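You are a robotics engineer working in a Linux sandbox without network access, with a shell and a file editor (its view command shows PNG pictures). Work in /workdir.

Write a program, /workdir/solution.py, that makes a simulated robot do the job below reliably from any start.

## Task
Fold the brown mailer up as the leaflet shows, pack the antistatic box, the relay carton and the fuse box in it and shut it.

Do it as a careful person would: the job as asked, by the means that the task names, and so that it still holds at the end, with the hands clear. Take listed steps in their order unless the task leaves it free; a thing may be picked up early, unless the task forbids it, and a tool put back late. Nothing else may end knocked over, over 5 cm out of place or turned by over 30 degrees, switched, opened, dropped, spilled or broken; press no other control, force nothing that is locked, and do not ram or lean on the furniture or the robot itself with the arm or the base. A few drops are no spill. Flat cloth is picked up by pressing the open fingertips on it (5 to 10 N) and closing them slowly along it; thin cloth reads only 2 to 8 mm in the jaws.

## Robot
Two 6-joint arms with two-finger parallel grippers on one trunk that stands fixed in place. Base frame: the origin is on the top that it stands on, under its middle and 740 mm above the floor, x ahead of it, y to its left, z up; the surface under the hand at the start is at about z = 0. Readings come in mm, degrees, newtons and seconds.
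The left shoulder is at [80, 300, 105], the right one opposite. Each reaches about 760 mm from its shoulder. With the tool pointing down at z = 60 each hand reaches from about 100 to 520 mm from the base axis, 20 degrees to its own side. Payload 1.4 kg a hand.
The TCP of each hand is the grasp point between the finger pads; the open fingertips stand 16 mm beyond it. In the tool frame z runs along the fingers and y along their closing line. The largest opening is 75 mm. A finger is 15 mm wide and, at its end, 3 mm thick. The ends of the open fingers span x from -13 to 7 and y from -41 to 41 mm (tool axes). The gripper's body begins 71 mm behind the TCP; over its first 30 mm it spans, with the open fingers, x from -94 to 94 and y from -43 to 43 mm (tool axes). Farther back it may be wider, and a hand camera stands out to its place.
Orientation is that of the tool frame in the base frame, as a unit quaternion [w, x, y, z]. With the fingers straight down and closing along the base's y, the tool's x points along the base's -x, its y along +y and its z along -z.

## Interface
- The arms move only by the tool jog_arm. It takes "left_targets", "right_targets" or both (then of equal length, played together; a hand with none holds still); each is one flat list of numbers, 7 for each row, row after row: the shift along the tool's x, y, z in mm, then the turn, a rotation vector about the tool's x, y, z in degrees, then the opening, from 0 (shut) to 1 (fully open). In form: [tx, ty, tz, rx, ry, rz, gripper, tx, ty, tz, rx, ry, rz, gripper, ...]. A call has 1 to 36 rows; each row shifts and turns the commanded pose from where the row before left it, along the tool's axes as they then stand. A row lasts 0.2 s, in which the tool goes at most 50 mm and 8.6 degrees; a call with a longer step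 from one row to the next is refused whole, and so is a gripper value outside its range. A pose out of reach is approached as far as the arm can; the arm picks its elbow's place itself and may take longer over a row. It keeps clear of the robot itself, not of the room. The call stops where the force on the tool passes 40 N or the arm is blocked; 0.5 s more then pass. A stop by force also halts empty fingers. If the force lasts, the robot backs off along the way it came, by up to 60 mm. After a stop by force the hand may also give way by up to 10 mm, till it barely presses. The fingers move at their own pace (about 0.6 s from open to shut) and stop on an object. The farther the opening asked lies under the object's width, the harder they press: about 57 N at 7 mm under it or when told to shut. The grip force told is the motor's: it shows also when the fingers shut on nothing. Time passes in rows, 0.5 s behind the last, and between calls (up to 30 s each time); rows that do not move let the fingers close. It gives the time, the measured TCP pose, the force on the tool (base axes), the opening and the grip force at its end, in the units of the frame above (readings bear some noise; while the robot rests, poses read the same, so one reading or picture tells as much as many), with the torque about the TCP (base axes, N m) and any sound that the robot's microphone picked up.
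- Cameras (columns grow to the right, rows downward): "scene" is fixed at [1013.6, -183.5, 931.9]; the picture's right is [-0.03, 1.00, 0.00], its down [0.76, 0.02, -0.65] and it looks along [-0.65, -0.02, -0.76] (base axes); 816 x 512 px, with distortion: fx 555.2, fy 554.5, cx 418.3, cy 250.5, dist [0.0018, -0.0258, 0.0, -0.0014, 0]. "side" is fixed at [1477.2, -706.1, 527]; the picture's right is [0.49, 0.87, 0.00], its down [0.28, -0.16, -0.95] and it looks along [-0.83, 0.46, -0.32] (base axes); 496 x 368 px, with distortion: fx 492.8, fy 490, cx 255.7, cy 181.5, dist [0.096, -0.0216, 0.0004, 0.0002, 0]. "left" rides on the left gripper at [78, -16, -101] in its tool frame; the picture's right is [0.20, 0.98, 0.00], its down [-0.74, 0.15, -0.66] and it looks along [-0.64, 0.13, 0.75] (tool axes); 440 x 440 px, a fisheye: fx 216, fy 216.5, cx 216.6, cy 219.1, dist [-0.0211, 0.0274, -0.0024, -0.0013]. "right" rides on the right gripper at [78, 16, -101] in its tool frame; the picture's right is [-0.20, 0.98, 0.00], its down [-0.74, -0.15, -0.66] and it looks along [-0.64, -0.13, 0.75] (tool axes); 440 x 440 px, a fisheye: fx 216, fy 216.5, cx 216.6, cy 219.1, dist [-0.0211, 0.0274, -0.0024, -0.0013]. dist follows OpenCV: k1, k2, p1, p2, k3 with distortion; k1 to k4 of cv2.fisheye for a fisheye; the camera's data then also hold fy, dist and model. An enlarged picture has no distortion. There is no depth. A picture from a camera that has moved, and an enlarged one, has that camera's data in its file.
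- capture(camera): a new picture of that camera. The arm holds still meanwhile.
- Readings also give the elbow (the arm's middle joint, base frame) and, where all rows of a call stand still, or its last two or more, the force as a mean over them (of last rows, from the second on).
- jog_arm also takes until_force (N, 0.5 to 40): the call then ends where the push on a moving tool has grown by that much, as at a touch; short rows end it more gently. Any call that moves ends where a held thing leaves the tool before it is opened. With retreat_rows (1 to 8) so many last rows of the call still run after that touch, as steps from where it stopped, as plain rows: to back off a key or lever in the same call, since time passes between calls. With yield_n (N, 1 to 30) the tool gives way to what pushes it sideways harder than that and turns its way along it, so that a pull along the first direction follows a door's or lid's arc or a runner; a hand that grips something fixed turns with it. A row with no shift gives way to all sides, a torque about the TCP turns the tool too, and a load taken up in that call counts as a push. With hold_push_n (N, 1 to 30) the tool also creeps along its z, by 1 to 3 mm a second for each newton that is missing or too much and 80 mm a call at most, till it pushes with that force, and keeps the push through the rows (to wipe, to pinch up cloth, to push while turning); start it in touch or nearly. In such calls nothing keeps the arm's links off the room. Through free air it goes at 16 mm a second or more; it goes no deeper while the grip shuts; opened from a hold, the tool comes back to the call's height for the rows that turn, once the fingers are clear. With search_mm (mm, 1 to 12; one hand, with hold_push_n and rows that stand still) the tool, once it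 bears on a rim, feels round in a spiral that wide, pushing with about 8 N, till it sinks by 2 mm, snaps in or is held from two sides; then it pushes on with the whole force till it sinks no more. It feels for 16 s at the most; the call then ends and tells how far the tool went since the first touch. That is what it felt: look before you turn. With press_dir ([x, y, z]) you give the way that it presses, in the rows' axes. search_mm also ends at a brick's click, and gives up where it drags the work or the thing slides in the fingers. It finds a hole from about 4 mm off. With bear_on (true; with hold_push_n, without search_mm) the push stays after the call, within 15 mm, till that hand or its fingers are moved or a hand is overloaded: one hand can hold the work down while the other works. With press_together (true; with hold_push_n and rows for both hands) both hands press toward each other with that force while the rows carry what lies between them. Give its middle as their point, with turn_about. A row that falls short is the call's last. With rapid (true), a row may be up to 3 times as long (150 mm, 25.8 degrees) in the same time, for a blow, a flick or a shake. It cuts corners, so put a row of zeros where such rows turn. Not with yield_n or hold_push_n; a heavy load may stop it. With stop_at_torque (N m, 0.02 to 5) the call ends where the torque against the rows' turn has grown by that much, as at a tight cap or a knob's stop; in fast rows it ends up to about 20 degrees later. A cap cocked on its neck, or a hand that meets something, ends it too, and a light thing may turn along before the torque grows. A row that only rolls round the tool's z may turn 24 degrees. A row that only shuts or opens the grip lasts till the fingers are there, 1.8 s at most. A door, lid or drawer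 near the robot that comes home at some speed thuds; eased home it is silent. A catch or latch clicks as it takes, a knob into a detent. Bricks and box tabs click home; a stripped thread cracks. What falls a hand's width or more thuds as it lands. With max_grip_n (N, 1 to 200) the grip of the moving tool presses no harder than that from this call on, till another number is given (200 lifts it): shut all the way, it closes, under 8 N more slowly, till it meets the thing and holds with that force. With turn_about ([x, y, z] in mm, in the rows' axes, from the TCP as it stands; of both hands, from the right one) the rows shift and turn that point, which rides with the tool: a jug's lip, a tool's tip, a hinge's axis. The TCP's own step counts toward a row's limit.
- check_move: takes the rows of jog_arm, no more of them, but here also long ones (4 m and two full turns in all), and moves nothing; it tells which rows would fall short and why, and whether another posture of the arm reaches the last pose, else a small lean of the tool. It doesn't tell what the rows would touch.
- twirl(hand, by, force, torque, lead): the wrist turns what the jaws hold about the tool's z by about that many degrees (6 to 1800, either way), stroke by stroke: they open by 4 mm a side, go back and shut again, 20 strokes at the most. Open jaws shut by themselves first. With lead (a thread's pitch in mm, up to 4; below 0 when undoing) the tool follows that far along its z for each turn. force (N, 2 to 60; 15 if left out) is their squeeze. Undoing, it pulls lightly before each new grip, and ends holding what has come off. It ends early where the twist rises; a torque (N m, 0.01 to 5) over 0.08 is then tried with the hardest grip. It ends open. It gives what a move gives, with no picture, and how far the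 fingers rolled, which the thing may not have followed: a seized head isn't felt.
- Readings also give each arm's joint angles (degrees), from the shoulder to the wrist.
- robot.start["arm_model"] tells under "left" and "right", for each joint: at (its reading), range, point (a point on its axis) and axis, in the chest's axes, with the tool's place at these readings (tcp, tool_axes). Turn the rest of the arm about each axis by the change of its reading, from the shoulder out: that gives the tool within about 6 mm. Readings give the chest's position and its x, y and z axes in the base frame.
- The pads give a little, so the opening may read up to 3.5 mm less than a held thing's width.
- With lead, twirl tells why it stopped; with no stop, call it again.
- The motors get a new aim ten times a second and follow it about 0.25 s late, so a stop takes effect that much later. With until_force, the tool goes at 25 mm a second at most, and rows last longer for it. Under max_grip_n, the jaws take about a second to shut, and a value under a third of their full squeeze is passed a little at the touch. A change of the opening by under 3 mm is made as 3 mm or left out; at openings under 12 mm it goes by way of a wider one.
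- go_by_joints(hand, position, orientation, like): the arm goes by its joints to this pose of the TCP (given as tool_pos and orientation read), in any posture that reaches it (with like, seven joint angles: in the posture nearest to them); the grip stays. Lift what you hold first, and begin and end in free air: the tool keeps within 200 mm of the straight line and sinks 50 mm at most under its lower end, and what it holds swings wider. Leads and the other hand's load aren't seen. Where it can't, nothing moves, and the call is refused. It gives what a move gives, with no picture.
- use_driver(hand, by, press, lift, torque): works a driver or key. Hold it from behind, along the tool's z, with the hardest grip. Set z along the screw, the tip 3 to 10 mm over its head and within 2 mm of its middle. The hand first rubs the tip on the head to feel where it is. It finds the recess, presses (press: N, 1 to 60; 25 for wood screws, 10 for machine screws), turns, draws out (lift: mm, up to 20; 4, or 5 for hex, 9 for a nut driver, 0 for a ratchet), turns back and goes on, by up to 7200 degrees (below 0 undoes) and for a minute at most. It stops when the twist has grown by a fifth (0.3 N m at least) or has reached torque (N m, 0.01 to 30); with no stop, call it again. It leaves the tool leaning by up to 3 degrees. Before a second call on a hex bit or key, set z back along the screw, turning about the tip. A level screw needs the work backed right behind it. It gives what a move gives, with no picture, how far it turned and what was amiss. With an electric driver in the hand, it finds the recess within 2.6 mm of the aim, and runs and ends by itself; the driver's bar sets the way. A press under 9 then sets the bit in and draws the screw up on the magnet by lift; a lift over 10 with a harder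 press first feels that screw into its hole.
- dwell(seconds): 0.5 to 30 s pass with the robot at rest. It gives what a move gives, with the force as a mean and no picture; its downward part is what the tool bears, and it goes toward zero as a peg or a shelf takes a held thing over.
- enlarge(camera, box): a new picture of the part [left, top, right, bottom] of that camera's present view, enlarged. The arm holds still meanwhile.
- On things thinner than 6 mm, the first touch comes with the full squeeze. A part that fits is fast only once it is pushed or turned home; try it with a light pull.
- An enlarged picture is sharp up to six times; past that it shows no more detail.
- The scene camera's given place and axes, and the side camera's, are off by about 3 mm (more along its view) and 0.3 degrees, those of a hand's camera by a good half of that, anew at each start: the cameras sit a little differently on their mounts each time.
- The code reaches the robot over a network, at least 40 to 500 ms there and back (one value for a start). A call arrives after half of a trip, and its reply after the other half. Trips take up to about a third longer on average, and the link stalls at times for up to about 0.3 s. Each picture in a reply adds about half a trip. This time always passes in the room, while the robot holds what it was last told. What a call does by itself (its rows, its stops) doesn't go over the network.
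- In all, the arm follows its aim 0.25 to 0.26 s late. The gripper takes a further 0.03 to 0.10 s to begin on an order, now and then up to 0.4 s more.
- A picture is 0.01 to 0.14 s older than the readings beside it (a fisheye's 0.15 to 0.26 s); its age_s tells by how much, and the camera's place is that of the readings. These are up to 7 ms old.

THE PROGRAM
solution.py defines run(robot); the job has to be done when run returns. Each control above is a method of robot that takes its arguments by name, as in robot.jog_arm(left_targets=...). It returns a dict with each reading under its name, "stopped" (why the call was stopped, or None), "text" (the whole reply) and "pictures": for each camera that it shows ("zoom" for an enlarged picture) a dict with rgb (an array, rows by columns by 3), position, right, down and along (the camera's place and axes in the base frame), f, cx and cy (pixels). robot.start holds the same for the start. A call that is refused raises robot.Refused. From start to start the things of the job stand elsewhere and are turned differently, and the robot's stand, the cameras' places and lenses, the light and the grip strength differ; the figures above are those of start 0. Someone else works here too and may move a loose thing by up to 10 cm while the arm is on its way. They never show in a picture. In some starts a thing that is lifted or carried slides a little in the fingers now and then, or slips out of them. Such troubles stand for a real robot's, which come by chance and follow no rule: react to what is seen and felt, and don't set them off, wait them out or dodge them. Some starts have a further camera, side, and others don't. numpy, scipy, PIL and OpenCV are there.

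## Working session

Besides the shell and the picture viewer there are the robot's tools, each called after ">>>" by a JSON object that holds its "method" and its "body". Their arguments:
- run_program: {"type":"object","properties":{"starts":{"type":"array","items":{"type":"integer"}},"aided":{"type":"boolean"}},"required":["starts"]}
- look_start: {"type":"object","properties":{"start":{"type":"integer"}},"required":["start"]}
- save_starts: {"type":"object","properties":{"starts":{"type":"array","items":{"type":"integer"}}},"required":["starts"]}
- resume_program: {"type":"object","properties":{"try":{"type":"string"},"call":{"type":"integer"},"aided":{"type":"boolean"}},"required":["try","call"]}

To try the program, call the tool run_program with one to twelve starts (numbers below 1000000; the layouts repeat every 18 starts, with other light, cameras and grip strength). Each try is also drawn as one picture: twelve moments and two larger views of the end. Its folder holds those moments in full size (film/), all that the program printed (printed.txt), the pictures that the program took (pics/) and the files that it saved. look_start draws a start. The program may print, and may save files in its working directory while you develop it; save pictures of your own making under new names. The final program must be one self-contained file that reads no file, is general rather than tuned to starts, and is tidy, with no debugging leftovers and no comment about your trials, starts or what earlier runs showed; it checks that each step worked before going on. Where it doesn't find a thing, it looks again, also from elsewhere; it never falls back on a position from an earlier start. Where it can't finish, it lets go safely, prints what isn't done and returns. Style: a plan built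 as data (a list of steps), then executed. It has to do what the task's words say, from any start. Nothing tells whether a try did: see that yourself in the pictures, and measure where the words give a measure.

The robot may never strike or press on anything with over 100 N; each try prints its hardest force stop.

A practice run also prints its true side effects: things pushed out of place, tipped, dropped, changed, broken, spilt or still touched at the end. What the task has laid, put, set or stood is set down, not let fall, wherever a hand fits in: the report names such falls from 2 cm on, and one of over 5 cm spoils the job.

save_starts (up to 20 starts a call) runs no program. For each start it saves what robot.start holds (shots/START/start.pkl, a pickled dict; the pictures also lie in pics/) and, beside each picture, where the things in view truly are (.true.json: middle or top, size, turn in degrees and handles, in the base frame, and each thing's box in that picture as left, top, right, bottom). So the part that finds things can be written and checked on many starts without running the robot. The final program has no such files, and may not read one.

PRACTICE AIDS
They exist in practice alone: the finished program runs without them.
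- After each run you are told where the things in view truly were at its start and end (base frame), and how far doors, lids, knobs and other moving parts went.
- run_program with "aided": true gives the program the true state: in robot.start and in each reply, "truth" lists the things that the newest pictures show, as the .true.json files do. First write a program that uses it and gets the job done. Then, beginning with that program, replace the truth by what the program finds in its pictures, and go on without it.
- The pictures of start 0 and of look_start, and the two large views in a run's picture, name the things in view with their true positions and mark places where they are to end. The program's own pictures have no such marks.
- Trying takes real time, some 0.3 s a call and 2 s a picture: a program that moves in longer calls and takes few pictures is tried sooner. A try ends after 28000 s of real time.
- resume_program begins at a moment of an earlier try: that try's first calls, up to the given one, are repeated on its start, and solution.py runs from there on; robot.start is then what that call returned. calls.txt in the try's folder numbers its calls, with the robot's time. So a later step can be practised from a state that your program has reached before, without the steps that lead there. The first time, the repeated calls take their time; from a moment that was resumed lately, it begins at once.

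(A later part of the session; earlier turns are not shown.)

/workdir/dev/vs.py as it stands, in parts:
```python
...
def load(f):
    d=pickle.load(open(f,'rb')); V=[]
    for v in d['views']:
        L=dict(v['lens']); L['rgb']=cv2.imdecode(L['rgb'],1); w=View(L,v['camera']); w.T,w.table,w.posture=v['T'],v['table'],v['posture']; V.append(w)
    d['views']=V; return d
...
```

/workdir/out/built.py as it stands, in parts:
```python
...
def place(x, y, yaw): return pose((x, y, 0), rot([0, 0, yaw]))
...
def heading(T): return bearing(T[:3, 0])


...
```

```bash
cd /workdir; grep -c NOTE runs/066_start*/out.txt; grep NOTE runs/066_start*/out.txt | cut -c1-230 | head -20; awk '/^#9/{exit} {print}' runs/066_start30/out.txt | cut -c1-150
```

```text
runs/066_start30/out.txt:2
runs/066_start31/out.txt:0
runs/066_start32/out.txt:2
runs/066_start33/out.txt:0
runs/066_start34/out.txt:0
runs/066_start35/out.txt:0
runs/066_start36/out.txt:0
runs/066_start37/out.txt:0
runs/066_start38/out.txt:0
runs/066_start39/out.txt:1
runs/066_start40/out.txt:0
runs/066_start41/out.txt:1
runs/066_start30/out.txt:  NOTE c114 stopped in row 1 (left hand): the force on the tool passed its limit at 40 N (the readings are from after the stop); the commanded pose is now the measured one
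runs/066_start30/out.txt:  NOTE c146 right hand out of reach, approached as far as the arm can: row 1 (row 1: the arm can't take that pose from this posture; short by 0.0 mm and 3.0 degrees)
runs/066_start32/out.txt:  NOTE c399 stopped in row 1 (right hand): the force on the tool passed its limit at 40 N (the readings are from after the stop); the commanded pose is now the measured one
runs/066_start32/out.txt:  NOTE c439 stopped in row 1 (right hand): the force on the tool passed its limit at 40 N (the readings are from after the stop); the commanded pose is now the measured one
runs/066_start39/out.txt:  NOTE c69 stopped in row 16 (right hand): the force on the tool passed its limit at 40 N (the readings are from after the stop); the commanded pose is now the measured one
runs/066_start41/out.txt:  NOTE c464 stopped in row 2 (left hand): the held thing left the tool; the commanded pose is now the measured one
 calib 11 sightings le ri sc le ri sc le ri sc sc si  rms 0.52 L [ 0.2 -0.4  0.4 -0.9 -0.7 -1.7] R [-0.5  0.6 -0.   1.6  1.2 -2.4] M-true (-3.1,3.1,0.
  spot antis left 11 365,-238,9,41,0 (0.3,5.0,-0.4)
  spot relay left 11 203,-43,9,-28,0 (-3.7,1.6,-1.6)
  spot fuse  left 11 346,-79,9,20,0 (-1.6,2.4,0.3)
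#0 set the things aside c15 t=12
  spot antis right 1 365,-238,9,41,0 (-5.5,-1.6,-0.9)
  spot relay right 1 203,-43,9,-28,0 (5.2,-2.6,-0.1)
  spot fuse  right 1 346,-79,9,20,0 (-2.6,-0.3,-0.5)
#1 slide the blank in front of the robot c61 t=96
   . slide [  0 -75   3] [-210  -15    3] [  6.9 -16.3  -0. ] [0.2 3.8 0. ] z [np.float64(3.0), np.float64(3.0)] c64 N11/6  (-211.3,-67.8,-24.0)
   . slide [  0 -75   3] [-210  -15    3] [-0.7 -6.  -0. ] [-0.   5.7  0. ] z [np.float64(4.0), np.float64(2.0)] c65 N11/8  (-217.9,-73.8,-26.0)
   . slide [  0 -75   3] [-210  -15    3] [-1.5 -3.8 -0. ] [0.3 4.9 0. ] z [np.float64(4.0), np.float64(3.0)] c66 N12/8  (-218.3,-74.7,-26.0)
 look5 0.83 t=118 M=(397,78,85) moved(8.3,-12.9,1.7) err(-0.4,0.8,-0.4)
   . slide [150  15   3] [-150   15    3] [ 0.1 -0.5  0. ] [ 0.2 -2.3  0. ] z [np.float64(2.0), np.float64(3.0)] c76 N9/9  (-10.2,5.2,-1.6)
 look6 0.85 t=132 M=(389,67,83) moved(1.9,-0.9,0.4) err(-1.1,1.7,-0.5)
#2 measure it there c82 t=132
 calib 28 sightings le ri sc le ri sc le ri sc sc si le ri sc le ri sc le ri sc le ri sc le ri sc sc si  rms 0.68 L [ 0.8 -0.6  0.8 -1.7 -0.7 -1.9] R 
#3 pry up a lid wing c104 t=150
   . pry both c109 l(-135,206,2) e(-1,-1,-0) o67.2 g0 F-101.3,205.6,2.9/-168.4,205.7,0.3 N19/2  (-0.0,0.0,-0.0)
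   . pry down c110 l(-135,206,2) e(-0,0,0) o67.2 g0 F-101.7,205.6,2.8/-168.9,205.7,0.4 N18/1  (-1.0,-0.1,-0.0)
   . pry shut c111 l(-134,206,1) e(1,0,-0) o51.4 g16 F-108.2,205.8,2.7/-159.5,206.1,0.3 N16/1  (-3.1,0.6,-0.0)
   . pry 12 c112 l(-132,204,8) e(2,-2,1) o50.8 g11 F-106.9,204.2,4.0/-157.0,204.2,12.2 N18/1 W-=12 (-3.1,0.6,-0.0)
   . pry 62 c113 l(-116,207,25) e(4,1,-1) o50.8 g10 F-103.3,207.1,3.0/-129.6,206.5,46.5 N23/2 W-=62 (-1.4,2.9,1.0)
  NOTE c114 stopped in row 1 (left hand): the force on the tool passed its limit at 40 N (the readings are from after the stop); the commanded pose is
 look8 0.86 t=188 M=(388,64,84) moved(-2.2,2.3,2.1) err(0.1,-0.4,0.1) W-=29[28]
#4 raise the back wall c121 t=188
   . pinch c131 r(108,198,27) e(-4,-0,4) o2.1 g54 N20/1 W-=54 (-0.1,0.4,-0.1)
   . roll 45 c132 r(120,149,101) e(1,-0,-5) o2.1 g53 N20/3 B=30 W-=33 L=15 (-1.7,-4.7,1.9)
   . roll 90 c133 r(127,69,130) e(3,5,-3) o2.1 g53 N20/4 B=30 W-=5 L=12 (-1.7,-4.7,1.9)
   . roll 135 c134 r(125,-20,103) e(1,3,4) o2.1 g53 N20/2 B=30 W-=-9 L=12 (-1.7,-4.7,1.9)
   . roll 170 c135 r(122,-53,60) e(0,9,24) o2.1 g53 N20/8 B=30 BE-=-6 W-=-20 BE+=-7 L=12 (-1.6,-5.7,1.9)
   . press c136 r(122,-59,43) e(1,3,8) o2.4 g53 N20/19 B=30 BE-=-27 W-=-21 BE+=-27 L=12 (-1.6,-5.7,1.9)
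   . press c137 r(123,-58,37) e(2,3,1) o2.4 g53 N19/21 B=30 BE-=-41 W-=-22 BE+=-41 L=12 (-1.7,-4.7,1.9)
   . press c138 r(124,-59,25) e(3,2,-11) o2.4 g53 N19/21 B=30 BE-=-74 W-=-24 BE+=-74 L=12 (-1.9,-2.7,0.9)
   . back 120 10 c140 r(130,-10,114) e(6,-3,3) o2.1 g53 N19/8 B=30 BE-=-37 W-=-4 BE+=-37 L=12 (-4.9,-2.0,0.9)
   . back 100 0 c141 r(131,42,136) e(7,-1,5) o2.1 g53 N19/8 B=30 BE-=-37 W-=-0 BE+=-37 (-4.9,-2.0,0.9)
   . back 90 -20 c142 r(127,89,138) e(4,7,6) o2.1 g53 N20/4 B=30 BE-=-37 W-=16 BE+=-38 L=-11 (-3.2,1.2,-1.1)
   . back 90 -40 c143 r(124,111,132) e(3,12,6) o2.1 g53 N19/6 B=30 BE-=-37 W-=26 BE+=-39 L=-22 (-2.4,3.3,-1.1)
   . back 90 -60 c144 r(118,129,124) e(0,15,7) o2.1 g53 N20/5 B=78 BE-=-36 W-=40 BE+=-39 L=-45 (-1.5,4.3,-2.1)
   . back 85 -30 c145 r(124,108,131) e(1,6,4) o2.1 g53 N20/7 B=78 BE-=-35 W-=22 BE+=-38 L=-27 (-1.5,5.3,-2.1)
  NOTE c146 right hand out of reach, approached as far as the arm can: row 1 (row 1: the arm can't take that pose from this posture; short by 0.0 mm a
raise the back wall: the arm stopped: out of reach
 look9 0.84 t=263 M=(385,73,83) moved(8.4,4.2,-1.1) err(-0.1,-1.0,0.0) B=82[82] L=-20[-20] BE+=-38[-38] BE-=-34[-35] W-=9[7]
#5 draw the mailer near c161 t=263
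   . slide [140   0   3] [-140    0    3] [-4.5 -7.7  0. ] [-19.5  -9.9   0. ] z [np.float64(2.0), np.float64(3.0)] c164 N8/10 BE+=-34 (-40.6,73.2,7.0
   . slide [140   0   3] [-140    0    3] [ 1.8 -2.3  0. ] [-3.6 -2.7 -0. ] z [np.float64(2.0), np.float64(3.0)] c165 N13/10 BE+=-34 (-47.7,82.5,6.0)
   . slide [140   0   3] [-140    0    3] [ 2.8 -0.8  0. ] [ 0.1 -0.6 -0. ] z [np.float64(2.0), np.float64(3.0)] c166 N11/11 BE+=-34 (-48.9,84.4,6.0)
 look10 0.87 t=287 M=(296,34,89) moved(0.3,-2.8,-0.7) err(-1.0,-1.0,-0.0)
#6 pry up the front wall c172 t=287
   . pry both c177 l(65,-107,0) e(5,-0,-2) o74.5 g0 F65.4,-144.3,-1.3/65.1,-69.9,1.4 N20/1  (1.0,1.0,0.0)
   . pry down c178 l(66,-108,0) e(1,-1,0) o74.9 g0 F66.3,-145.6,-0.7/65.9,-70.7,1.5 N20/2  (1.0,1.0,0.0)
   . pry shut c179 l(66,-106,1) e(1,1,1) o64.4 g12 F66.4,-138.4,-0.6/66.0,-74.0,1.9 N19/1  (1.0,-0.0,0.0)
   . pry 12 c180 l(66,-104,8) e(-0,1,-0) o64.4 g12 F66.0,-136.2,12.9/65.5,-72.7,2.5 N19/1 F=12 (1.0,-0.0,0.0)
   . pry 37 c181 l(65,-97,20) e(-1,3,-1) o64.4 g11 F65.1,-123.9,37.7/64.8,-70.1,2.2 N17/1 F=36 (1.0,-0.0,0.0)
 look11 0.87 t=316 M=(295,35,90) moved(1.1,0.9,0.6) err(-0.9,-1.0,0.6) F=12[11]
#7 raise the front wall c188 t=316
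   . front 16 c199 l(33,-129,15) e(5,-1,-5) o0.0 g26 N13/24 F=18 (0.9,2.0,-0.6)
   . front 25 c200 l(33,-128,19) e(5,-3,-10) o0.0 g26 N11/24 F=22 (0.9,2.0,-0.6)
   . front 29 c201 l(33,-126,22) e(5,-4,-10) o0.0 g26 N12/24 F=25 (0.9,2.0,-0.6)
   . front 33 c202 l(33,-119,33) e(5,-0,-3) o0.0 g27 N12/23 F=36 (0.9,2.0,-0.6)
   . front 46 c203 l(34,-112,42) e(6,-4,-2) o0.0 g27 N11/23 F=46 (0.9,2.0,-0.6)
   . front 58 c204 l(34,-103,49) e(6,-6,-1) o0.0 g26 N12/23 F=57 (0.9,2.0,-0.6)
   . front 70 c205 l(35,-89,56) e(7,-3,1) o0.0 g26 N11/23 F=72 (0.9,2.0,-0.6)
   . front 86 c206 l(29,-58,52) e(1,12,-5) o0.0 g26 N9/24 F=102 (0.9,2.0,-0.6)
   . front 122 c207 l(31,-33,39) e(3,5,-9) o0.0 g26 N6/24 F=135 (0.9,2.0,-0.6)
   . press c208 l(33,-21,15) e(5,-3,-12) o0.0 g26 N18/24 F=160 FE-=-73 FE+=-73 (0.9,2.0,-0.6)
 look12 0.86 t=362 M=(294,34,90) moved(-0.3,0.7,0.1) err(-1.2,-1.3,0.6) F=91[90] FE+=-37[-37] FE-=-39[-37]
#8 push the mailer out c216 t=362
   . slide [140   0   3] [-140    0    3] [28.5 -5.2  0. ] [13.8 -1.8  0. ] z [np.float64(2.0), np.float64(1.0)] c219 N13/11  (5.7,-47.7,2.4)
   . slide [140   0   3] [-140    0    3] [ 6.4 -5.2  0. ] [-7.3 -1.1  0. ] z [np.float64(2.0), np.float64(1.0)] c220 N15/12  (6.4,-67.8,2.4)
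   . slide [140   0   3] [-140    0    3] [ 3.2 -4.6  0. ] [-9.  -1.2  0. ] z [np.float64(2.0), np.float64(2.0)] c221 N15/11  (6.4,-70.8,1.4)
 look13 0.85 t=384 M=(367,39,92) moved(4.4,-4.1,2.0) err(-1.1,-1.8,0.9)
```

```bash
cd /workdir; grep -B3 -A3 NOTE runs/066_start32/out.txt | cut -c1-170; grep -B2 -A3 NOTE runs/066_start39/out.txt | cut -c1-200;  grep -B2 -A2 NOTE runs/066_start41/out.txt | cut -c1-170; grep -h "^ look" runs/066_start*/out.txt | awk '{print $2}' | sort | uniq -c
```

```text
   . in c394 r(93,-6,18) e(-15,-0,-2) o31.9 g1 F109.2,-6.2,18.7/77.4,-6.3,16.6 N15/8 F=91 O-=89 t-=55 I-=105 (1.1,1.5,0.4)
   . shut c396 r(102,-7,19) e(-3,-1,-7) o8.2 g53 N16/6 F=91 O-=90 t-=59 I-=121 BE-=90 (2.1,1.5,0.4)
   . down c398 r(104,-6,13) e(-2,-0,1) o8.8 g18 N14/23 F=91 O-=90 t-=62 I-=118 BE-=90 (2.1,1.5,0.4)
  NOTE c399 stopped in row 1 (right hand): the force on the tool passed its limit at 40 N (the readings are from after the stop); the commanded pose is now the measured o
   . top c407 r(106,-9,70) e(3,-3,-1) o0.0 g40 N17/22 F=91 O-=83 t-=65 I-=56 (1.0,0.5,1.4)
   . top c408 r(107,-8,67) e(4,-2,-4) o0.0 g39 N16/26 F=91 O-=83 t-=70 I-=48 (1.1,1.5,1.4)
 look21 0.72 t=703 M=(366,34,92) moved(0.4,-0.3,0.8) err(-0.7,-1.8,-0.6) F=85[85] B=85[85] O-=52[52] t-=2[41] I-=17[69] FE-=76[83] BE-=67[87]
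--
   . in c434 r(93,-8,17) e(-16,-2,-3) o32.2 g0 F109.5,-8.0,18.0/77.4,-8.0,16.1 N13/10 F=91 FE-=90 O-=89 t-=49 I-=110 BE-=90 (0.6,0.8,0.6)
   . shut c436 r(104,-10,18) e(-2,-4,-8) o8.3 g46 N16/6 F=91 FE-=90 O-=90 t-=58 I-=122 BE-=90 (1.6,-0.2,0.6)
   . down c438 r(105,-9,12) e(-1,-3,0) o8.8 g18 N14/24 F=91 FE-=90 O-=90 t-=61 I-=119 BE-=90 (1.6,-0.2,0.6)
  NOTE c439 stopped in row 1 (right hand): the force on the tool passed its limit at 40 N (the readings are from after the stop); the commanded pose is now the measured o
   . top c447 r(106,-7,68) e(2,-1,-3) o0.0 g41 N16/20 F=92 FE-=88 O-=48 t-=39 I-=81 BE-=87 (0.6,-0.2,1.6)
   . top c448 r(106,-7,66) e(2,-1,-5) o0.0 g41 N14/27 F=92 FE-=88 O-=48 t-=39 I-=82 BE-=87 (0.6,-0.2,1.6)
 look22 0.79 t=770 M=(368,33,94) moved(-1.2,-1.8,1.3) err(-1.8,-1.5,-0.3) F=85[85] B=87[87] O-=48[48] t-=45[37] I-=63[73] FE-=76[83] BE-=70[88]
  spot fuse  right 1 347,-53,9,-115,0 (7.4,-4.5,1.0)
#1 slide the blank in front of the robot c66 t=103
  NOTE c69 stopped in row 16 (right hand): the force on the tool passed its limit at 40 N (the readings are from after the stop); the commanded pose is now the measured one
   . slide [ 90 105   3] [ -90 -105    3] [-2.  -4.4 -0. ] [40.9 -9.4  0. ] z [np.float64(3.0), np.float64(0.0)] c70 N10/13  (-16.2,-102.3,15.0)
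   . slide [ 90 105   3] [ -90 -105    3] [ 0.5  4.5 -0. ] [13.5  5.3  0. ] z [np.float64(3.0), np.float64(0.0)] c71 N8/15  (-21.6,-108.9,14.0)
   . slide [ 90 105   3] [ -90 -105    3] [ 0.5  4.4 -0. ] [9.5 6.  0. ] z [np.float64(3.0), np.float64(0.0)] c72 N9/17  (-21.6,-108.9,14.0)
   . over 58 c462 l(101,-6,61) e(0,0,11) o32.5 g1 F115.6,-5.9,53.1/86.9,-5.9,68.3 N12/14 O+=90 t+=70 I+=23 (-0.2,1.1,-0.2)
   . over 45 c463 l(99,-5,56) e(2,1,15) o32.5 g1 F114.9,-5.3,51.6/83.5,-5.5,60.0 N9/15 O+=90 t+=71 I+=50 (-0.2,1.1,-0.2)
  NOTE c464 stopped in row 2 (left hand): the held thing left the tool; the commanded pose is now the measured one
   . over 76 c466 l(106,-6,56) e(4,0,-9) o32.5 g1 F118.7,-5.8,45.9/93.3,-5.7,66.2 N6/15 O+=79 t+=60 I+=54 (-0.2,1.1,-0.2)
   . over 69 c467 l(107,-5,56) e(1,1,-3) o32.5 g2 F120.4,-5.5,47.0/93.4,-5.4,65.1 N8/16 O+=80 t+=60 I+=56 (-0.2,1.1,-0.2)
      1 0.72
      2 0.73
      2 0.77
      5 0.78
      4 0.79
      6 0.80
     11 0.81
     14 0.82
     16 0.83
     22 0.84
     19 0.85
     20 0.86
     18 0.87
     11 0.88
      7 0.89
      3 0.90
      5 0.91
      2 0.92
      1 0.93
```

```bash
cd /workdir; sed -n '148,230p' runs/065_start24/out.txt | cut -c1-190
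```

```text
#17 pack the antistatic box c421 t=804
  spot antis right 1 282,-308,9,150,0 (-6.4,1.5,0.7)
  spot antis right 1 358,-2,12,-89,0 (7.7,2.5,-0.4)
 look25 0.77 t=855 M=(369,38,91) moved(-1.5,-0.5,-0.4) err(-0.2,-1.7,0.3)
#18 pack the relay carton c453 t=855
  spot relay right 1 392,-323,9,-15,0 (-3.2,4.4,-3.6)
  spot relay right 1 409,79,12,94,0 (6.1,-1.9,0.3)
 look28 0.77 t=910 M=(369,36,91) moved(-1.2,-0.0,-0.1) err(-1.4,-1.7,0.2)
#19 pack the fuse box c485 t=910
  spot fuse  right 1 335,-264,9,135,0 (4.3,-0.2,-0.3)
  spot fuse  right 1 413,-12,12,-88,0 (7.0,-4.5,2.4)
 look31 0.79 t=958 M=(369,36,91) moved(-0.3,-0.2,0.1) err(-1.8,-1.9,0.3)
#20 crease the tuck flap c515 t=958
   . rim c518 l(95,-36,65) e(2,2,-7) o35.8 g0 F94.7,-53.7,65.3/94.5,-17.9,65.5 t+=94 I+=86 W-=5 W+=1 (1.8,1.9,-0.3)
   . pinch c523 r(67,127,223) e(-1,-2,3) o2.2 g52 t+=94 I+=86 W-=5 W+=1 L=-21 (1.8,1.9,-0.3)
   . tuck 30 c524 r(67,87,231) e(-1,-8,5) o2.2 g53 t+=95 I+=86 W-=5 W+=1 L=-11 T=21 (1.8,1.9,-0.3)
   . tuck 60 c525 r(68,71,223) e(-0,-9,5) o2.1 g52 t+=95 I+=86 W-=5 W+=1 L=-10 T=50 (1.8,1.9,-0.3)
   . tuck 90 c526 r(68,64,209) e(-0,-6,6) o2.1 g52 t+=95 I+=86 W-=5 W+=1 L=-10 T=81 (1.8,1.9,-0.3)
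   . tuck 115 c527 r(68,62,194) e(-0,-7,6) o2.2 g52 t+=95 I+=86 W-=5 W+=1 L=-10 T=107 (1.8,1.9,-0.3)
 look32 0.81 t=1002 M=(369,37,91) moved(0.5,0.3,-0.0) err(-1.2,-1.6,0.3) T=52[55]
#21 crease a lid wing c537 t=1002
   . rim c541 r(95,-37,68) e(3,1,-5) o35.9 g0 F95.2,-54.5,67.2/95.3,-18.6,67.8 t+=95 I+=85 t-=82 T=55 (1.2,1.6,-0.3)
   . pinch c543 l(135,93,153) e(-1,-0,2) o2.1 g52 t+=94 I+=85 I-=94 t-=85 T=55 (1.2,1.6,-0.3)
   . start c544 l(110,55,165) e(-0,-1,3) o2.1 g52 t+=94 I+=85 I-=91 t-=89 W+=69 T=55 (1.2,1.6,-0.3)
   . wing 45 c549 l(130,81,127) e(-1,-5,5) o65.9 g0 F130.0,49.2,135.8/129.6,112.7,118.4 t+=94 I+=85 I-=89 t-=91 W+=51 T=55 (1.2,1.6,-0.3)
   . wing 75 c550 l(111,70,130) e(-1,-3,5) o66.0 g0 F111.0,38.6,138.6/110.8,102.4,121.5 t+=94 I+=86 I-=89 t-=92 W+=75 T=55 (1.2,1.6,-0.3)
   . wing 105 c551 l(86,71,132) e(-3,-0,6) o66.0 g0 F85.6,39.4,139.9/85.9,103.4,123.7 t+=94 I+=86 I-=89 t-=92 W+=106 L=-16 T=55 (1.2,1.6,-0.3)
   . wing 135 c552 l(64,85,127) e(-3,3,4) o66.0 g0 F64.0,52.5,134.7/64.9,116.6,119.0 t+=94 I+=86 I-=88 t-=92 W+=134 T=55 (0.2,1.7,-0.3)
   . pinch c554 l(67,79,125) e(0,-3,2) o8.5 g2 t+=94 I+=86 I-=88 t-=92 W+=169 L=-15 (0.2,1.7,-0.3)
 look33 0.80 t=1058 M=(368,35,91) moved(-1.0,0.2,-0.1) err(-1.3,-1.4,0.2) W+=93[93]
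#22 crease a lid wing c563 t=1058
   . rim c567 l(96,-36,65) e(3,2,-8) o35.4 g0 F95.5,-53.7,65.1/95.5,-18.3,65.4 t+=95 I+=86 I-=88 t-=92 T=55 (1.3,1.4,-0.2)
   . pinch c570 r(135,90,150) e(-1,-2,-1) o2.0 g52 t+=95 I+=86 I-=88 t-=92 T=55 (1.3,2.4,-0.2)
   . start c571 r(109,53,160) e(-1,-3,-2) o2.0 g52 t+=95 I+=86 I-=88 t-=92 W-=69 L=-16 T=55 (1.3,2.4,-0.2)
   . wing 45 c576 r(131,81,122) e(1,-5,0) o65.7 g0 F131.6,48.9,131.1/131.4,112.2,113.7 t+=95 I+=85 I-=88 t-=92 W-=51 L=-16 T=55 (1.3,1.4,-0.2)
   . wing 75 c577 r(111,71,126) e(-1,-2,1) o65.7 g0 F110.8,39.3,134.5/110.7,102.9,117.9 t+=95 I+=85 I-=88 t-=92 W-=76 L=-16 T=55 (1.3,1.4,-0.2)
   . wing 105 c578 r(86,72,127) e(-2,0,1) o65.8 g0 F85.7,40.2,134.4/86.0,104.1,118.7 t+=95 I+=85 I-=88 t-=92 W-=106 L=-16 T=55 (1.3,1.4,-0.2)
   . wing 135 c579 r(64,85,122) e(-3,3,-1) o65.8 g0 F63.9,52.7,130.0/65.1,116.6,114.4 t+=95 I+=85 I-=88 t-=92 W-=135 T=55 (1.3,1.4,-0.2)
   . pinch c581 r(67,78,122) e(-0,-3,-1) o9.0 g2 t+=95 I+=85 I-=88 t-=92 W-=169 L=-14 T=55 (1.3,2.4,-0.2)
 look34 0.80 t=1116 M=(368,36,91) moved(1.0,0.4,-0.0) err(-1.3,-2.0,0.2) W-=93[92]
#23 shut the lid c590 t=1116
   . rim c594 l(94,-36,66) e(2,2,-7) o35.5 g0 F94.6,-53.9,65.8/94.4,-18.4,66.1 t+=95 I+=85 I-=88 t-=92 T=55 (1.3,2.0,-0.2)
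   . lid c601 r(2,17,192) e(-0,1,6) o71.8 g0 F2.5,-9.0,216.7/1.8,43.2,167.4 t+=95 I+=85 I-=88 t-=92 L=14 T=55 (1.3,2.0,-0.2)
   . fold 50.882448871399546 c602 r(2,25,194) e(0,1,3) o61.8 g0 F2.6,3.3,216.1/2.2,46.3,171.7 t+=95 I+=85 I-=88 t-=92 L=13 T=56 (1.3,2.0,-0.2)
   . fold 72 c603 r(4,22,187) e(2,1,2) o55.9 g0 F4.0,-0.6,202.7/3.9,45.5,171.2 t+=95 I+=85 I-=88 t-=92 L=17 T=65 (1.3,2.0,-0.2)
   . fold 87 c604 r(4,16,183) e(1,-5,3) o51.0 g1 F3.8,-6.7,194.6/3.4,39.1,172.2 t+=95 I+=85 I-=88 t-=92 L=22 T=70 (1.3,2.0,-0.2)
   . fold 102 c605 r(2,13,182) e(-0,-9,6) o43.2 g1 F2.5,-7.3,189.0/1.8,33.6,175.3 t+=95 I+=85 I-=88 t-=92 L=24 T=78 (1.3,2.0,-0.2)
   . fold 117 c606 r(2,12,181) e(-1,-12,9) o34.5 g1 F1.9,-5.2,184.2/1.2,28.8,178.4 t+=95 I+=85 I-=88 t-=92 L=24 T=90 (1.3,2.0,-0.2)
   . fold 120 c607 r(1,13,180) e(-1,-11,9) o29.9 g1 F1.5,-1.5,181.9/0.9,28.2,178.3 t+=95 I+=85 I-=88 t-=91 L=23 T=100 (1.3,2.0,-0.2)
   . lid 26 c608 r(1,2,172) e(-1,-7,9) o27.2 g1 F1.4,-11.7,171.5/1.3,15.4,172.6 t+=95 I+=85 I-=88 t-=91 L=30 T=106 (1.3,2.0,-0.2)
   . lid 35 c609 r(2,-10,159) e(-1,-5,7) o27.1 g1 F1.5,-23.3,156.6/1.5,3.2,162.2 t+=95 I+=85 I-=88 t-=91 L=38 T=111 (1.3,2.0,-0.2)
   . lid 43 c610 r(1,-13,155) e(-1,3,13) o27.1 g1 F0.7,-25.5,149.7/1.5,-0.3,159.8 t+=95 I+=85 I-=88 t-=91 L=39 T=115 (1.3,2.0,-0.2)
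   . lid 52 c611 r(1,-17,153) e(-1,10,26) o27.2 g2 F0.2,-28.1,145.8/1.5,-5.5,160.8 t+=95 I+=85 I-=88 t-=91 L=39 T=115 (1.3,2.0,-0.2)
   . lid 61 c612 r(1,-20,153) e(-2,15,40) o28.7 g9 F-0.2,-30.1,142.7/1.5,-9.3,162.5 t+=95 I+=85 I-=88 t-=91 L=40 T=116 (1.3,2.0,-0.2)
   . lid 70 c614 r(-5,-19,113) e(-7,20,18) o28.1 g6 F-5.4,-27.1,101.6/-4.7,-11.5,125.0 t+=94 I+=86 I-=88 t-=91 L=61 T=104 (7.0,35.9,0.8)
   . open 38 c615 r(1,-29,68) e(-2,17,-29) o38.3 g1 F1.4,-43.6,55.7/-0.1,-13.6,79.5 t+=94 I+=86 I-=89 t-=90 L=86 T=63 (5.2,43.9,-0.2)
   . open 52 c616 r(5,-44,71) e(3,9,-28) o52.4 g0 F5.9,-68.3,61.0/4.1,-19.9,80.9 t+=94 I+=86 I-=89 t-=90 L=86 T=62 (4.2,41.9,-0.2)
   . open 70 c617 r(5,-61,82) e(3,1,-25) o70.4 g0 F5.7,-95.7,81.9/4.6,-25.3,83.0 t+=94 I+=86 I-=89 t-=90 L=86 T=62 (4.2,41.9,-0.2)
   . down 90 c618 r(4,-62,81) e(2,0,-13) o70.4 g0 F4.6,-97.1,81.2/3.8,-26.7,81.3 t+=94 I+=86 I-=89 t-=90 L=86 T=60 (4.2,41.9,-0.2)
   . down 80 c619 r(1,-60,81) e(-1,2,-4) o70.4 g0 F1.1,-95.0,80.4/1.1,-24.6,80.9 t+=94 I+=86 I-=89 t-=90 L=86 T=60 (4.2,41.9,-0.2)
   . down 71 c620 r(-2,-62,80) e(-4,0,5) o70.4 g0 F-2.4,-96.7,80.3/-1.7,-26.3,79.8 t+=94 I+=86 I-=89 t-=90 L=86 T=56 (4.2,41.9,-0.2)
 look35 0.78 t=1182 M=(328,39,91) moved(3.4,40.1,0.5) err(-0.7,-1.8,0.8) L=55[55] T=55[55]
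   . slide [105 -25  71] [-105  -25   71] [-6.3 -2.8  0. ] [-5.6  2.9  0. ] z [np.float64(68.0), np.float64(66.0)] c631 t+=93 I+=86 I-=89 t-=90 (-4.3,-33.1,-1.8)
   . slide [105 -25  71] [-105  -25   71] [-5.1 -0.7  0. ] [-4.4  0.7  0. ] z [np.float64(68.0), np.float64(67.0)] c632 t+=93 I+=86 I-=89 t-=90 (-4.3,-33.1,-1.8)
   . slide [105 -25  71] [-105  -25   71] [-5.1 -0.3  0. ] [-4.1  0.4  0. ] z [np.float64(68.0), np.float64(67.0)] c633 t+=93 I+=86 I-=89 t-=90 (-4.3,-33.1,-1.8)
 look36 0.77 t=1205 M=(365,35,90) moved(0.2,-1.0,-0.3) err(-0.4,-0.8,0.2) t+=34[93] I+=43[86]
   . rim c645 l(95,-39,67) e(3,-1,-6) o35.7 g0 F95.2,-56.4,67.0/95.1,-20.7,67.4 t+=94 I+=86 I-=89 t-=90 (-4.6,3.8,-0.2)
   . lid c647 r(2,-43,131) e(-0,1,1) o70.7 g0 F2.0,-78.6,132.6/1.6,-8.0,128.8 t+=95 I+=86 I-=89 t-=90 (-4.6,3.8,-0.2)
   . fold 54.98508104719621 c648 r(5,18,188) e(3,-5,-1) o60.7 g0 F5.3,-3.8,209.0/5.0,40.5,167.4 t+=95 I+=86 I-=89 t-=90 (-4.6,3.8,-0.2)
   . fold 72 c649 r(8,26,167) e(6,4,-17) o55.7 g0 F7.6,2.0,181.9/8.6,49.5,152.7 t+=95 I+=86 I-=89 t-=90 (-4.6,3.8,-0.2)
   . fold 87 c650 r(8,23,168) e(5,2,-12) o50.7 g0 F7.3,-0.1,177.6/7.7,46.5,157.6 t+=95 I+=86 I-=89 t-=90 (-4.6,3.8,-0.2)
   . fold 102 c651 r(4,21,170) e(1,-1,-6) o42.7 g0 F3.7,0.6,175.4/3.5,41.7,163.9 t+=95 I+=86 I-=89 t-=90 (-4.6,3.8,-0.2)
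   . fold 117 c652 r(3,23,169) e(1,-1,-3) o33.7 g0 F3.4,5.8,170.9/3.3,39.2,166.9 t+=95 I+=86 I-=89 t-=90 (-4.6,3.8,-0.2)
   . fold 120 c653 r(3,23,171) e(1,-1,-1) o29.7 g0 F2.9,8.5,171.8/2.7,38.1,169.3 t+=95 I+=86 I-=89 t-=90 (-4.6,3.8,-0.2)
   . lid 26 c654 r(-2,4,171) e(-5,-5,8) o26.7 g0 F-2.3,-9.2,170.4/-2.2,17.4,171.7 t+=95 I+=86 I-=89 t-=90 (-4.6,3.8,-0.2)
   . lid 35 c655 r(-1,-12,157) e(-3,-6,4) o26.7 g0 F-0.9,-24.7,154.2/-0.9,1.5,159.6 t+=95 I+=86 I-=89 t-=90 (-4.6,3.8,-0.2)
   . lid 43 c656 r(-1,-20,146) e(-3,-4,5) o26.7 g0 F-0.6,-32.5,141.9/-0.5,-7.4,150.9 t+=95 I+=86 I-=89 t-=90 (-4.6,3.8,-0.2)
   . lid 52 c657 r(-1,-30,135) e(-3,-4,7) o26.7 g0 F-1.1,-41.5,128.5/-0.7,-18.1,141.5 t+=95 I+=86 I-=89 t-=90 L=63 (-4.6,3.8,-0.2)
   . lid 61 c658 r(-1,-37,124) e(-4,-3,12) o26.7 g0 F-1.7,-47.8,116.2/-1.1,-26.8,132.6 t+=95 I+=86 I-=89 t-=90 W+=101 L=70 (-4.6,3.8,-0.2)
   . lid 70 c660 r(-1,-42,106) e(-3,-2,10) o26.7 g0 F-1.6,-51.2,96.0/-0.7,-33.1,115.6 t+=94 I+=86 I-=89 t-=90 L=79 (-4.6,3.8,-0.2)
   . open 38 c661 r(-1,-41,100) e(-3,5,4) o37.6 g0 F-1.0,-55.9,89.4/-0.5,-25.2,111.1 t+=94 I+=86 I-=89 t-=90 L=82 (-4.6,2.8,-0.2)
   . open 52 c662 r(1,-54,100) e(-1,-1,1) o51.6 g0 F1.3,-78.5,91.4/1.1,-29.8,108.4 t+=94 I+=86 I-=89 t-=90 L=72 T=62 (-4.6,2.8,-0.2)
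   . open 70 c663 r(1,-59,110) e(-1,3,3) o69.6 g0 F0.8,-93.5,109.9/1.3,-24.0,110.5 t+=94 I+=86 I-=89 t-=90 L=68 T=62 (-4.6,2.8,-0.2)
```

```bash
cd /workdir; export OMP_NUM_THREADS=1 OPENBLAS_NUM_THREADS=1; cat > dev/t42.py <<'E'
import sys; sys.path[:0]=['/workdir/dev','/workdir/src']
from tap import *
for f in sys.argv[1:]:
    d=pickle.load(open(f,'rb')); P=d['P']; b=P['brown mailer']; M=place(b[0],b[1],b[3]); print(f[-24:],d['kind'],b,'D',d['D'][:2,3],heading(d['D']).round(1))
    for n in ITEMS:
        x=P[n]; U=inv(M)@place(x[0],x[1],x[3]); print('   ',n,U[:2,3],heading(U).round(), *( ['seen',(inv(d['M'])@d['T'])[:2,3]] if d.get('item')==n else []))
E
python3 dev/t42.py runs/065_start24/look{24,27,30,31}.pkl
```

```text
s/065_start24/look24.pkl spot (382.0, 34.0, 2.0, 91.0, 0) D [-15.3   7. ] -0.5
    antistatic box [-35.6  24.6] -180.0 seen [-28.8  28.7]
    relay carton [-357.1   -3.8] -106.0
    fuse box [-297.1   52.2] 44.0
s/065_start24/look27.pkl spot (382.0, 34.0, 2.0, 91.0, 0) D [-15.3   7. ] -0.5
    antistatic box [-35.6  24.6] -180.0
    relay carton [ 44.5 -27.8] 3.0 seen [ 50.8 -27.9]
    fuse box [-297.1   52.2] 44.0
s/065_start24/look30.pkl spot (382.0, 34.0, 2.0, 91.0, 0) D [-15.3   7. ] -0.5
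    antistatic box [-33.5  29.6] 177.0
    relay carton [ 44.5 -27.8] 3.0
    fuse box [-46.5 -30.2] -179.0 seen [-38.2 -32.7]
s/065_start24/look31.pkl look (382.0, 34.0, 2.0, 91.0, 0) D [-15.3   7. ] -0.5
    antistatic box [-33.5  29.6] 177.0
    relay carton [ 44.5 -27.8] 3.0
    fuse box [-46.5 -30.2] -179.0
```

```bash
cd /workdir; ls; wc -l src/*.py; cat solution.py; cat dev/tap.py
```

```text
dev
out
pics
runs
shots
solution.py
src
start0
  302 src/core.py
  336 src/fold.py
   85 src/hand.py
  467 src/job.py
   99 src/plan.py
   88 src/shape.py
  281 src/sight.py
  214 src/track.py
 1872 total
import sys; sys.path.insert(0,'/workdir/dev')
from tap import *
def run(robot): go(robot,aid=False)
"""harness: logs, truth comparison, dataset, resume"""
import sys,pickle,glob,os,traceback,time; sys.path[:0]=['/workdir/src']
from plan import *
np.set_printoptions(suppress=True,precision=1,linewidth=200)
NAMES={'back wall':'back','front wall':'front','lid':'lid','tuck flap':'tuck'}
for w,k in(('right','+'),('left','-')):
    for a,b in(('back ear','back ear'),('front ear','front ear'),('inner wall','inner'),('outer wall','outer'),('wall top','top'),('lid wing','wing')): NAMES[f'{w} {a}']=b+k
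short=lambda n:''.join(w[0] for w in n.rstrip('+-').split()).upper().replace('T','T' if n=='tuck' else 't')+(n[-1] if n[-1] in'+-' else '')
f0=lambda v:','.join(f'{x:.0f}' for x in v)
class Tap:
    def __init__(s,robot): s.robot,s.start,s.Refused,s.calls,s.A,s.P,s.t,s.fresh=robot,robot.start,robot.Refused,0,{},{},0,set(); s.see(robot.start)
    def __getstate__(s): return {k:v for k,v in s.__dict__.items() if k not in('robot','Refused')}
    def __setstate__(s,d): s.__dict__.update(d)
    def see(s,r):
        t=r.get('truth') or []; s.t=r.get('t',s.t)
        for x in t['things'] if isinstance(t,dict) else t:
            n=NAMES.get(x['name'][13:])
            if n and 'now' in x: s.A[n]=x['now']; s.fresh.add(n)
            elif 'centre' in x and 'yaw' in x: s.P[x['name']]=(*x['centre'],x['yaw'],x.get('tilt',0)); s.fresh.add(x['name'])
    def __getattr__(s,name):
        if name.startswith('_') or name=='robot': raise AttributeError(name)
        def call(**kw):
            s.calls+=1
            try: r=getattr(s.robot,name)(**kw)
            except s.Refused as e: print('  REFUSED',name,str(e)[:150]); raise
            s.see(r); s.W={h:r.get(h+'_wrist_force',s.__dict__.get('W',{}).get(h)) for h in HANDS}
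            if name=='jog_arm':
                extra=[l for l in r['text'].split('\n') if not l.startswith(('t:','left_','right_','chest','truth','stops so far','hardest press')) and 'joints allow' not in l]
                if extra: print(f'  NOTE c{s.calls}',' / '.join(extra)[:170])
            return r
        return call
def _slim(v):
    d={k:x for k,x in v.__dict__.items() if k not in('log','tint','maps')}; d['lens']={k:x for k,x in v.lens.items() if k!='rgb'}; return d
View.__getstate__=_slim
def pack_view(v):
    L=dict(v.lens); L['rgb']=cv2.imencode('.png',L['rgb'])[1]; return dict(camera=v.camera,lens=L,T=v.T,table=v.table,posture=getattr(v,'posture',None))
class Lab(Job):
    aid=True; D=np.eye(4); step=''; n=0; detail=''; probe=False; share=''
    def truth(s):
        b=s.rig.robot.P.get('brown mailer'); return None if b is None else s.D@place(b[0],b[1],b[3])
    def off(s,T,U): D=inv(T)@U; return f'({D[0,3]:.1f},{D[1,3]:.1f},{heading(D):.1f})'
    def save(s,kind,views,**kw):
        tap=s.rig.robot; s.n+=1
        pickle.dump(dict(kind=kind,step=s.step,views=[pack_view(v) for v in views],M=s.M,angles=dict(s.angles),true=s.truth(),A=dict(tap.A),P=dict(tap.P),fresh=set(tap.fresh),D=s.D,table=s.table,
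            q={h:(a.q,a.offset,a.opening) for h,a in s.rig.arm.items()},model=tap.start['arm_model'],**kw),open(f'{"probe" if kind=="probe" else "look"}{s.n:02d}.pkl','wb'))
    def calibrate(s,stations):
        V=Job.calibrate(s,stations); E=s.eyes; s.D=np.eye(4); T=s.truth()
        print(' calib',len(E.sightings),'sightings',''.join(v.camera[:2]+' ' for v,*_ in E.sightings),'rms',np.sqrt((E.misfit**2).mean()).round(2),'L',E.errors['left'][6:],'R',E.errors['right'][6:],'M-true',T is not None and s.off(T,s.M))
        s.save('calib',V)
        if T is not None: s.D=s.M@inv(T)
        return V
    def spot(s,item,views,z=0,near=None):
        r=Job.spot(s,item,views,z,near); b=s.rig.robot.P.get(item.name)
        if near is not None: s.save('spot',views,item=item.name,T=item.T,found=r)
        if r and b: U=s.D@place(b[0],b[1],b[3]); U=U@place(0,0,180*(abs(heading(inv(U)@item.T))>90)); print('  spot',item.name[:5],views[0].camera,len(views),f0(b),s.off(U,item.T))
        else: print('  spot',item.name[:5],r,item.T is not None and f0([*item.T[:2,3],heading(item.T)]))
        return r
    def measure(s,views,expected):
        tap=s.rig.robot; s.save('look',views,expected=expected); T=s.truth(); was=s.M
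        ok=True
        if s.aid: s.M=T; s.angles.update(tap.A)
        else: ok=Job.measure(s,views,expected)
        show=[c for c in PANELS if c in expected or (c in tap.fresh and abs(tap.A.get(c,0)-s.angles[c])>6 and not(c[-1] in'+-' and is_rolled(s.angles,c[-1]) and 'wing' not in c))]
        print(f' look{s.n} {s.share} t={tap.t:.0f} M=({f0([*s.M[:2,3],heading(s.M)])}) moved{s.off(was,s.M)}',*([] if s.aid or T is None else ['err'+s.off(T,s.M)]),*[f'{short(c)}={s.angles[c]:.0f}'+(f'[{tap.A[c]:.0f}]' if c in tap.A and not s.aid else '') for c in show],
              *([f'tilt {tap.P["brown mailer"][4]}'] if T is not None and tap.P['brown mailer'][4] else []))
        tap.fresh.clear(); return ok
    def note(s,tag,*hands):
        tap=s.rig.robot
        if tag.startswith('share'): s.share=tag[6:]; return
        if s.probe and hands and not tag.startswith(('press','top','shut','pry')): h=hands[0]; tap.fresh.clear(); s.save('probe',[s.eyes.capture(h.name)],tag=tag,bend=h.arm.bend,goal=h.arm.goal,command=h.arm.command)
        o=f'   . {tag} c{tap.calls}'
        for h in hands:
            a=h.arm; p=h.tip(); o+=f' {h.name[0]}({f0(p)}) e({f0(p-apply(h.local(a.fk(a.goal)),TIP))}) o{a.opening:.1f} g{a.squeeze:.0f}'
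            if a.opening>20: o+=' F'+'/'.join(','.join(f'{x:.1f}' for x in h.tip(finger(k,a.opening-3))) for k in(1,-1))
        if s.detail and tag.startswith(s.detail): tap.enlarge(camera=h.name,box=[140,160,300,260])
        o+=' N'+'/'.join(f'{np.linalg.norm(tap.W[h]):.0f}' for h in HANDS)
        T=s.truth(); o+=' '+' '.join(f'{short(c)}={v:.0f}' for c,v in tap.A.items() if abs(v-s.angles[c])>3)
        print(o,s.off(s.M,T) if T is not None else '')
def find_state(pattern,t):
    """the saved state, among runs matching the pattern, whose last call ended at time t"""
    for d in sorted(glob.glob(f'/workdir/runs/{pattern}_start*'),reverse=True):
        if not os.path.exists(d+'/calls.txt') or not os.path.exists(d+'/out.txt'): continue
        T={l.split()[0]:l.split()[1] for l in open(d+'/calls.txt') if len(l.split())>2}
        for l in open(d+'/out.txt'):
            if l.startswith(('#','END')):
                c=l.split()[-2][1:]
                if c in T and abs(float(T[c])-t)<0.06:
                    f=f"{d}/step{int(l.split()[0][1:]):02d}.pkl" if l[0]=='#' else sorted(glob.glob(d+'/step*.pkl'))[-1]
                    print('resumed',f[14:]); return pickle.load(open(f,'rb'))
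def go(robot,aid=True,last=99,resume=None,first=0,after=None,probe=False):
    sys.stdout=open('out.txt','w',buffering=1)
    try:
        if resume:
            j=find_state(resume,robot.start['t']); tap=j.rig.robot; tap.robot,tap.Refused=robot,robot.Refused; first=j.next
            for it in j.items: it.__class__=Item
        else:
            j=Lab(Tap(robot)); tap=j.rig.robot; j.step='survey'; j.aid=aid
            carry_out(j,Step('survey',j.survey,done=lambda:j.near is not None,look=False))
        j.aid=aid; j.probe=probe
        for i,st in list(enumerate(make_plan(j)))[first:last+1]:
            j.next=i; j.step=st.name; pickle.dump(j,open(f'step{i:02d}.pkl','wb')); print(f'#{i} {st.name} c{tap.calls} t={tap.t:.0f}')
            carry_out(j,st)
        j.next=last+1; pickle.dump(j,open(f'step{last+1:02d}.pkl','wb')); print(f'END c{tap.calls} t={tap.t:.0f}')
        if after: after(j)
    except Failed as e: print('FAILED',e)
    except Exception: print(traceback.format_exc()[-900:])
```

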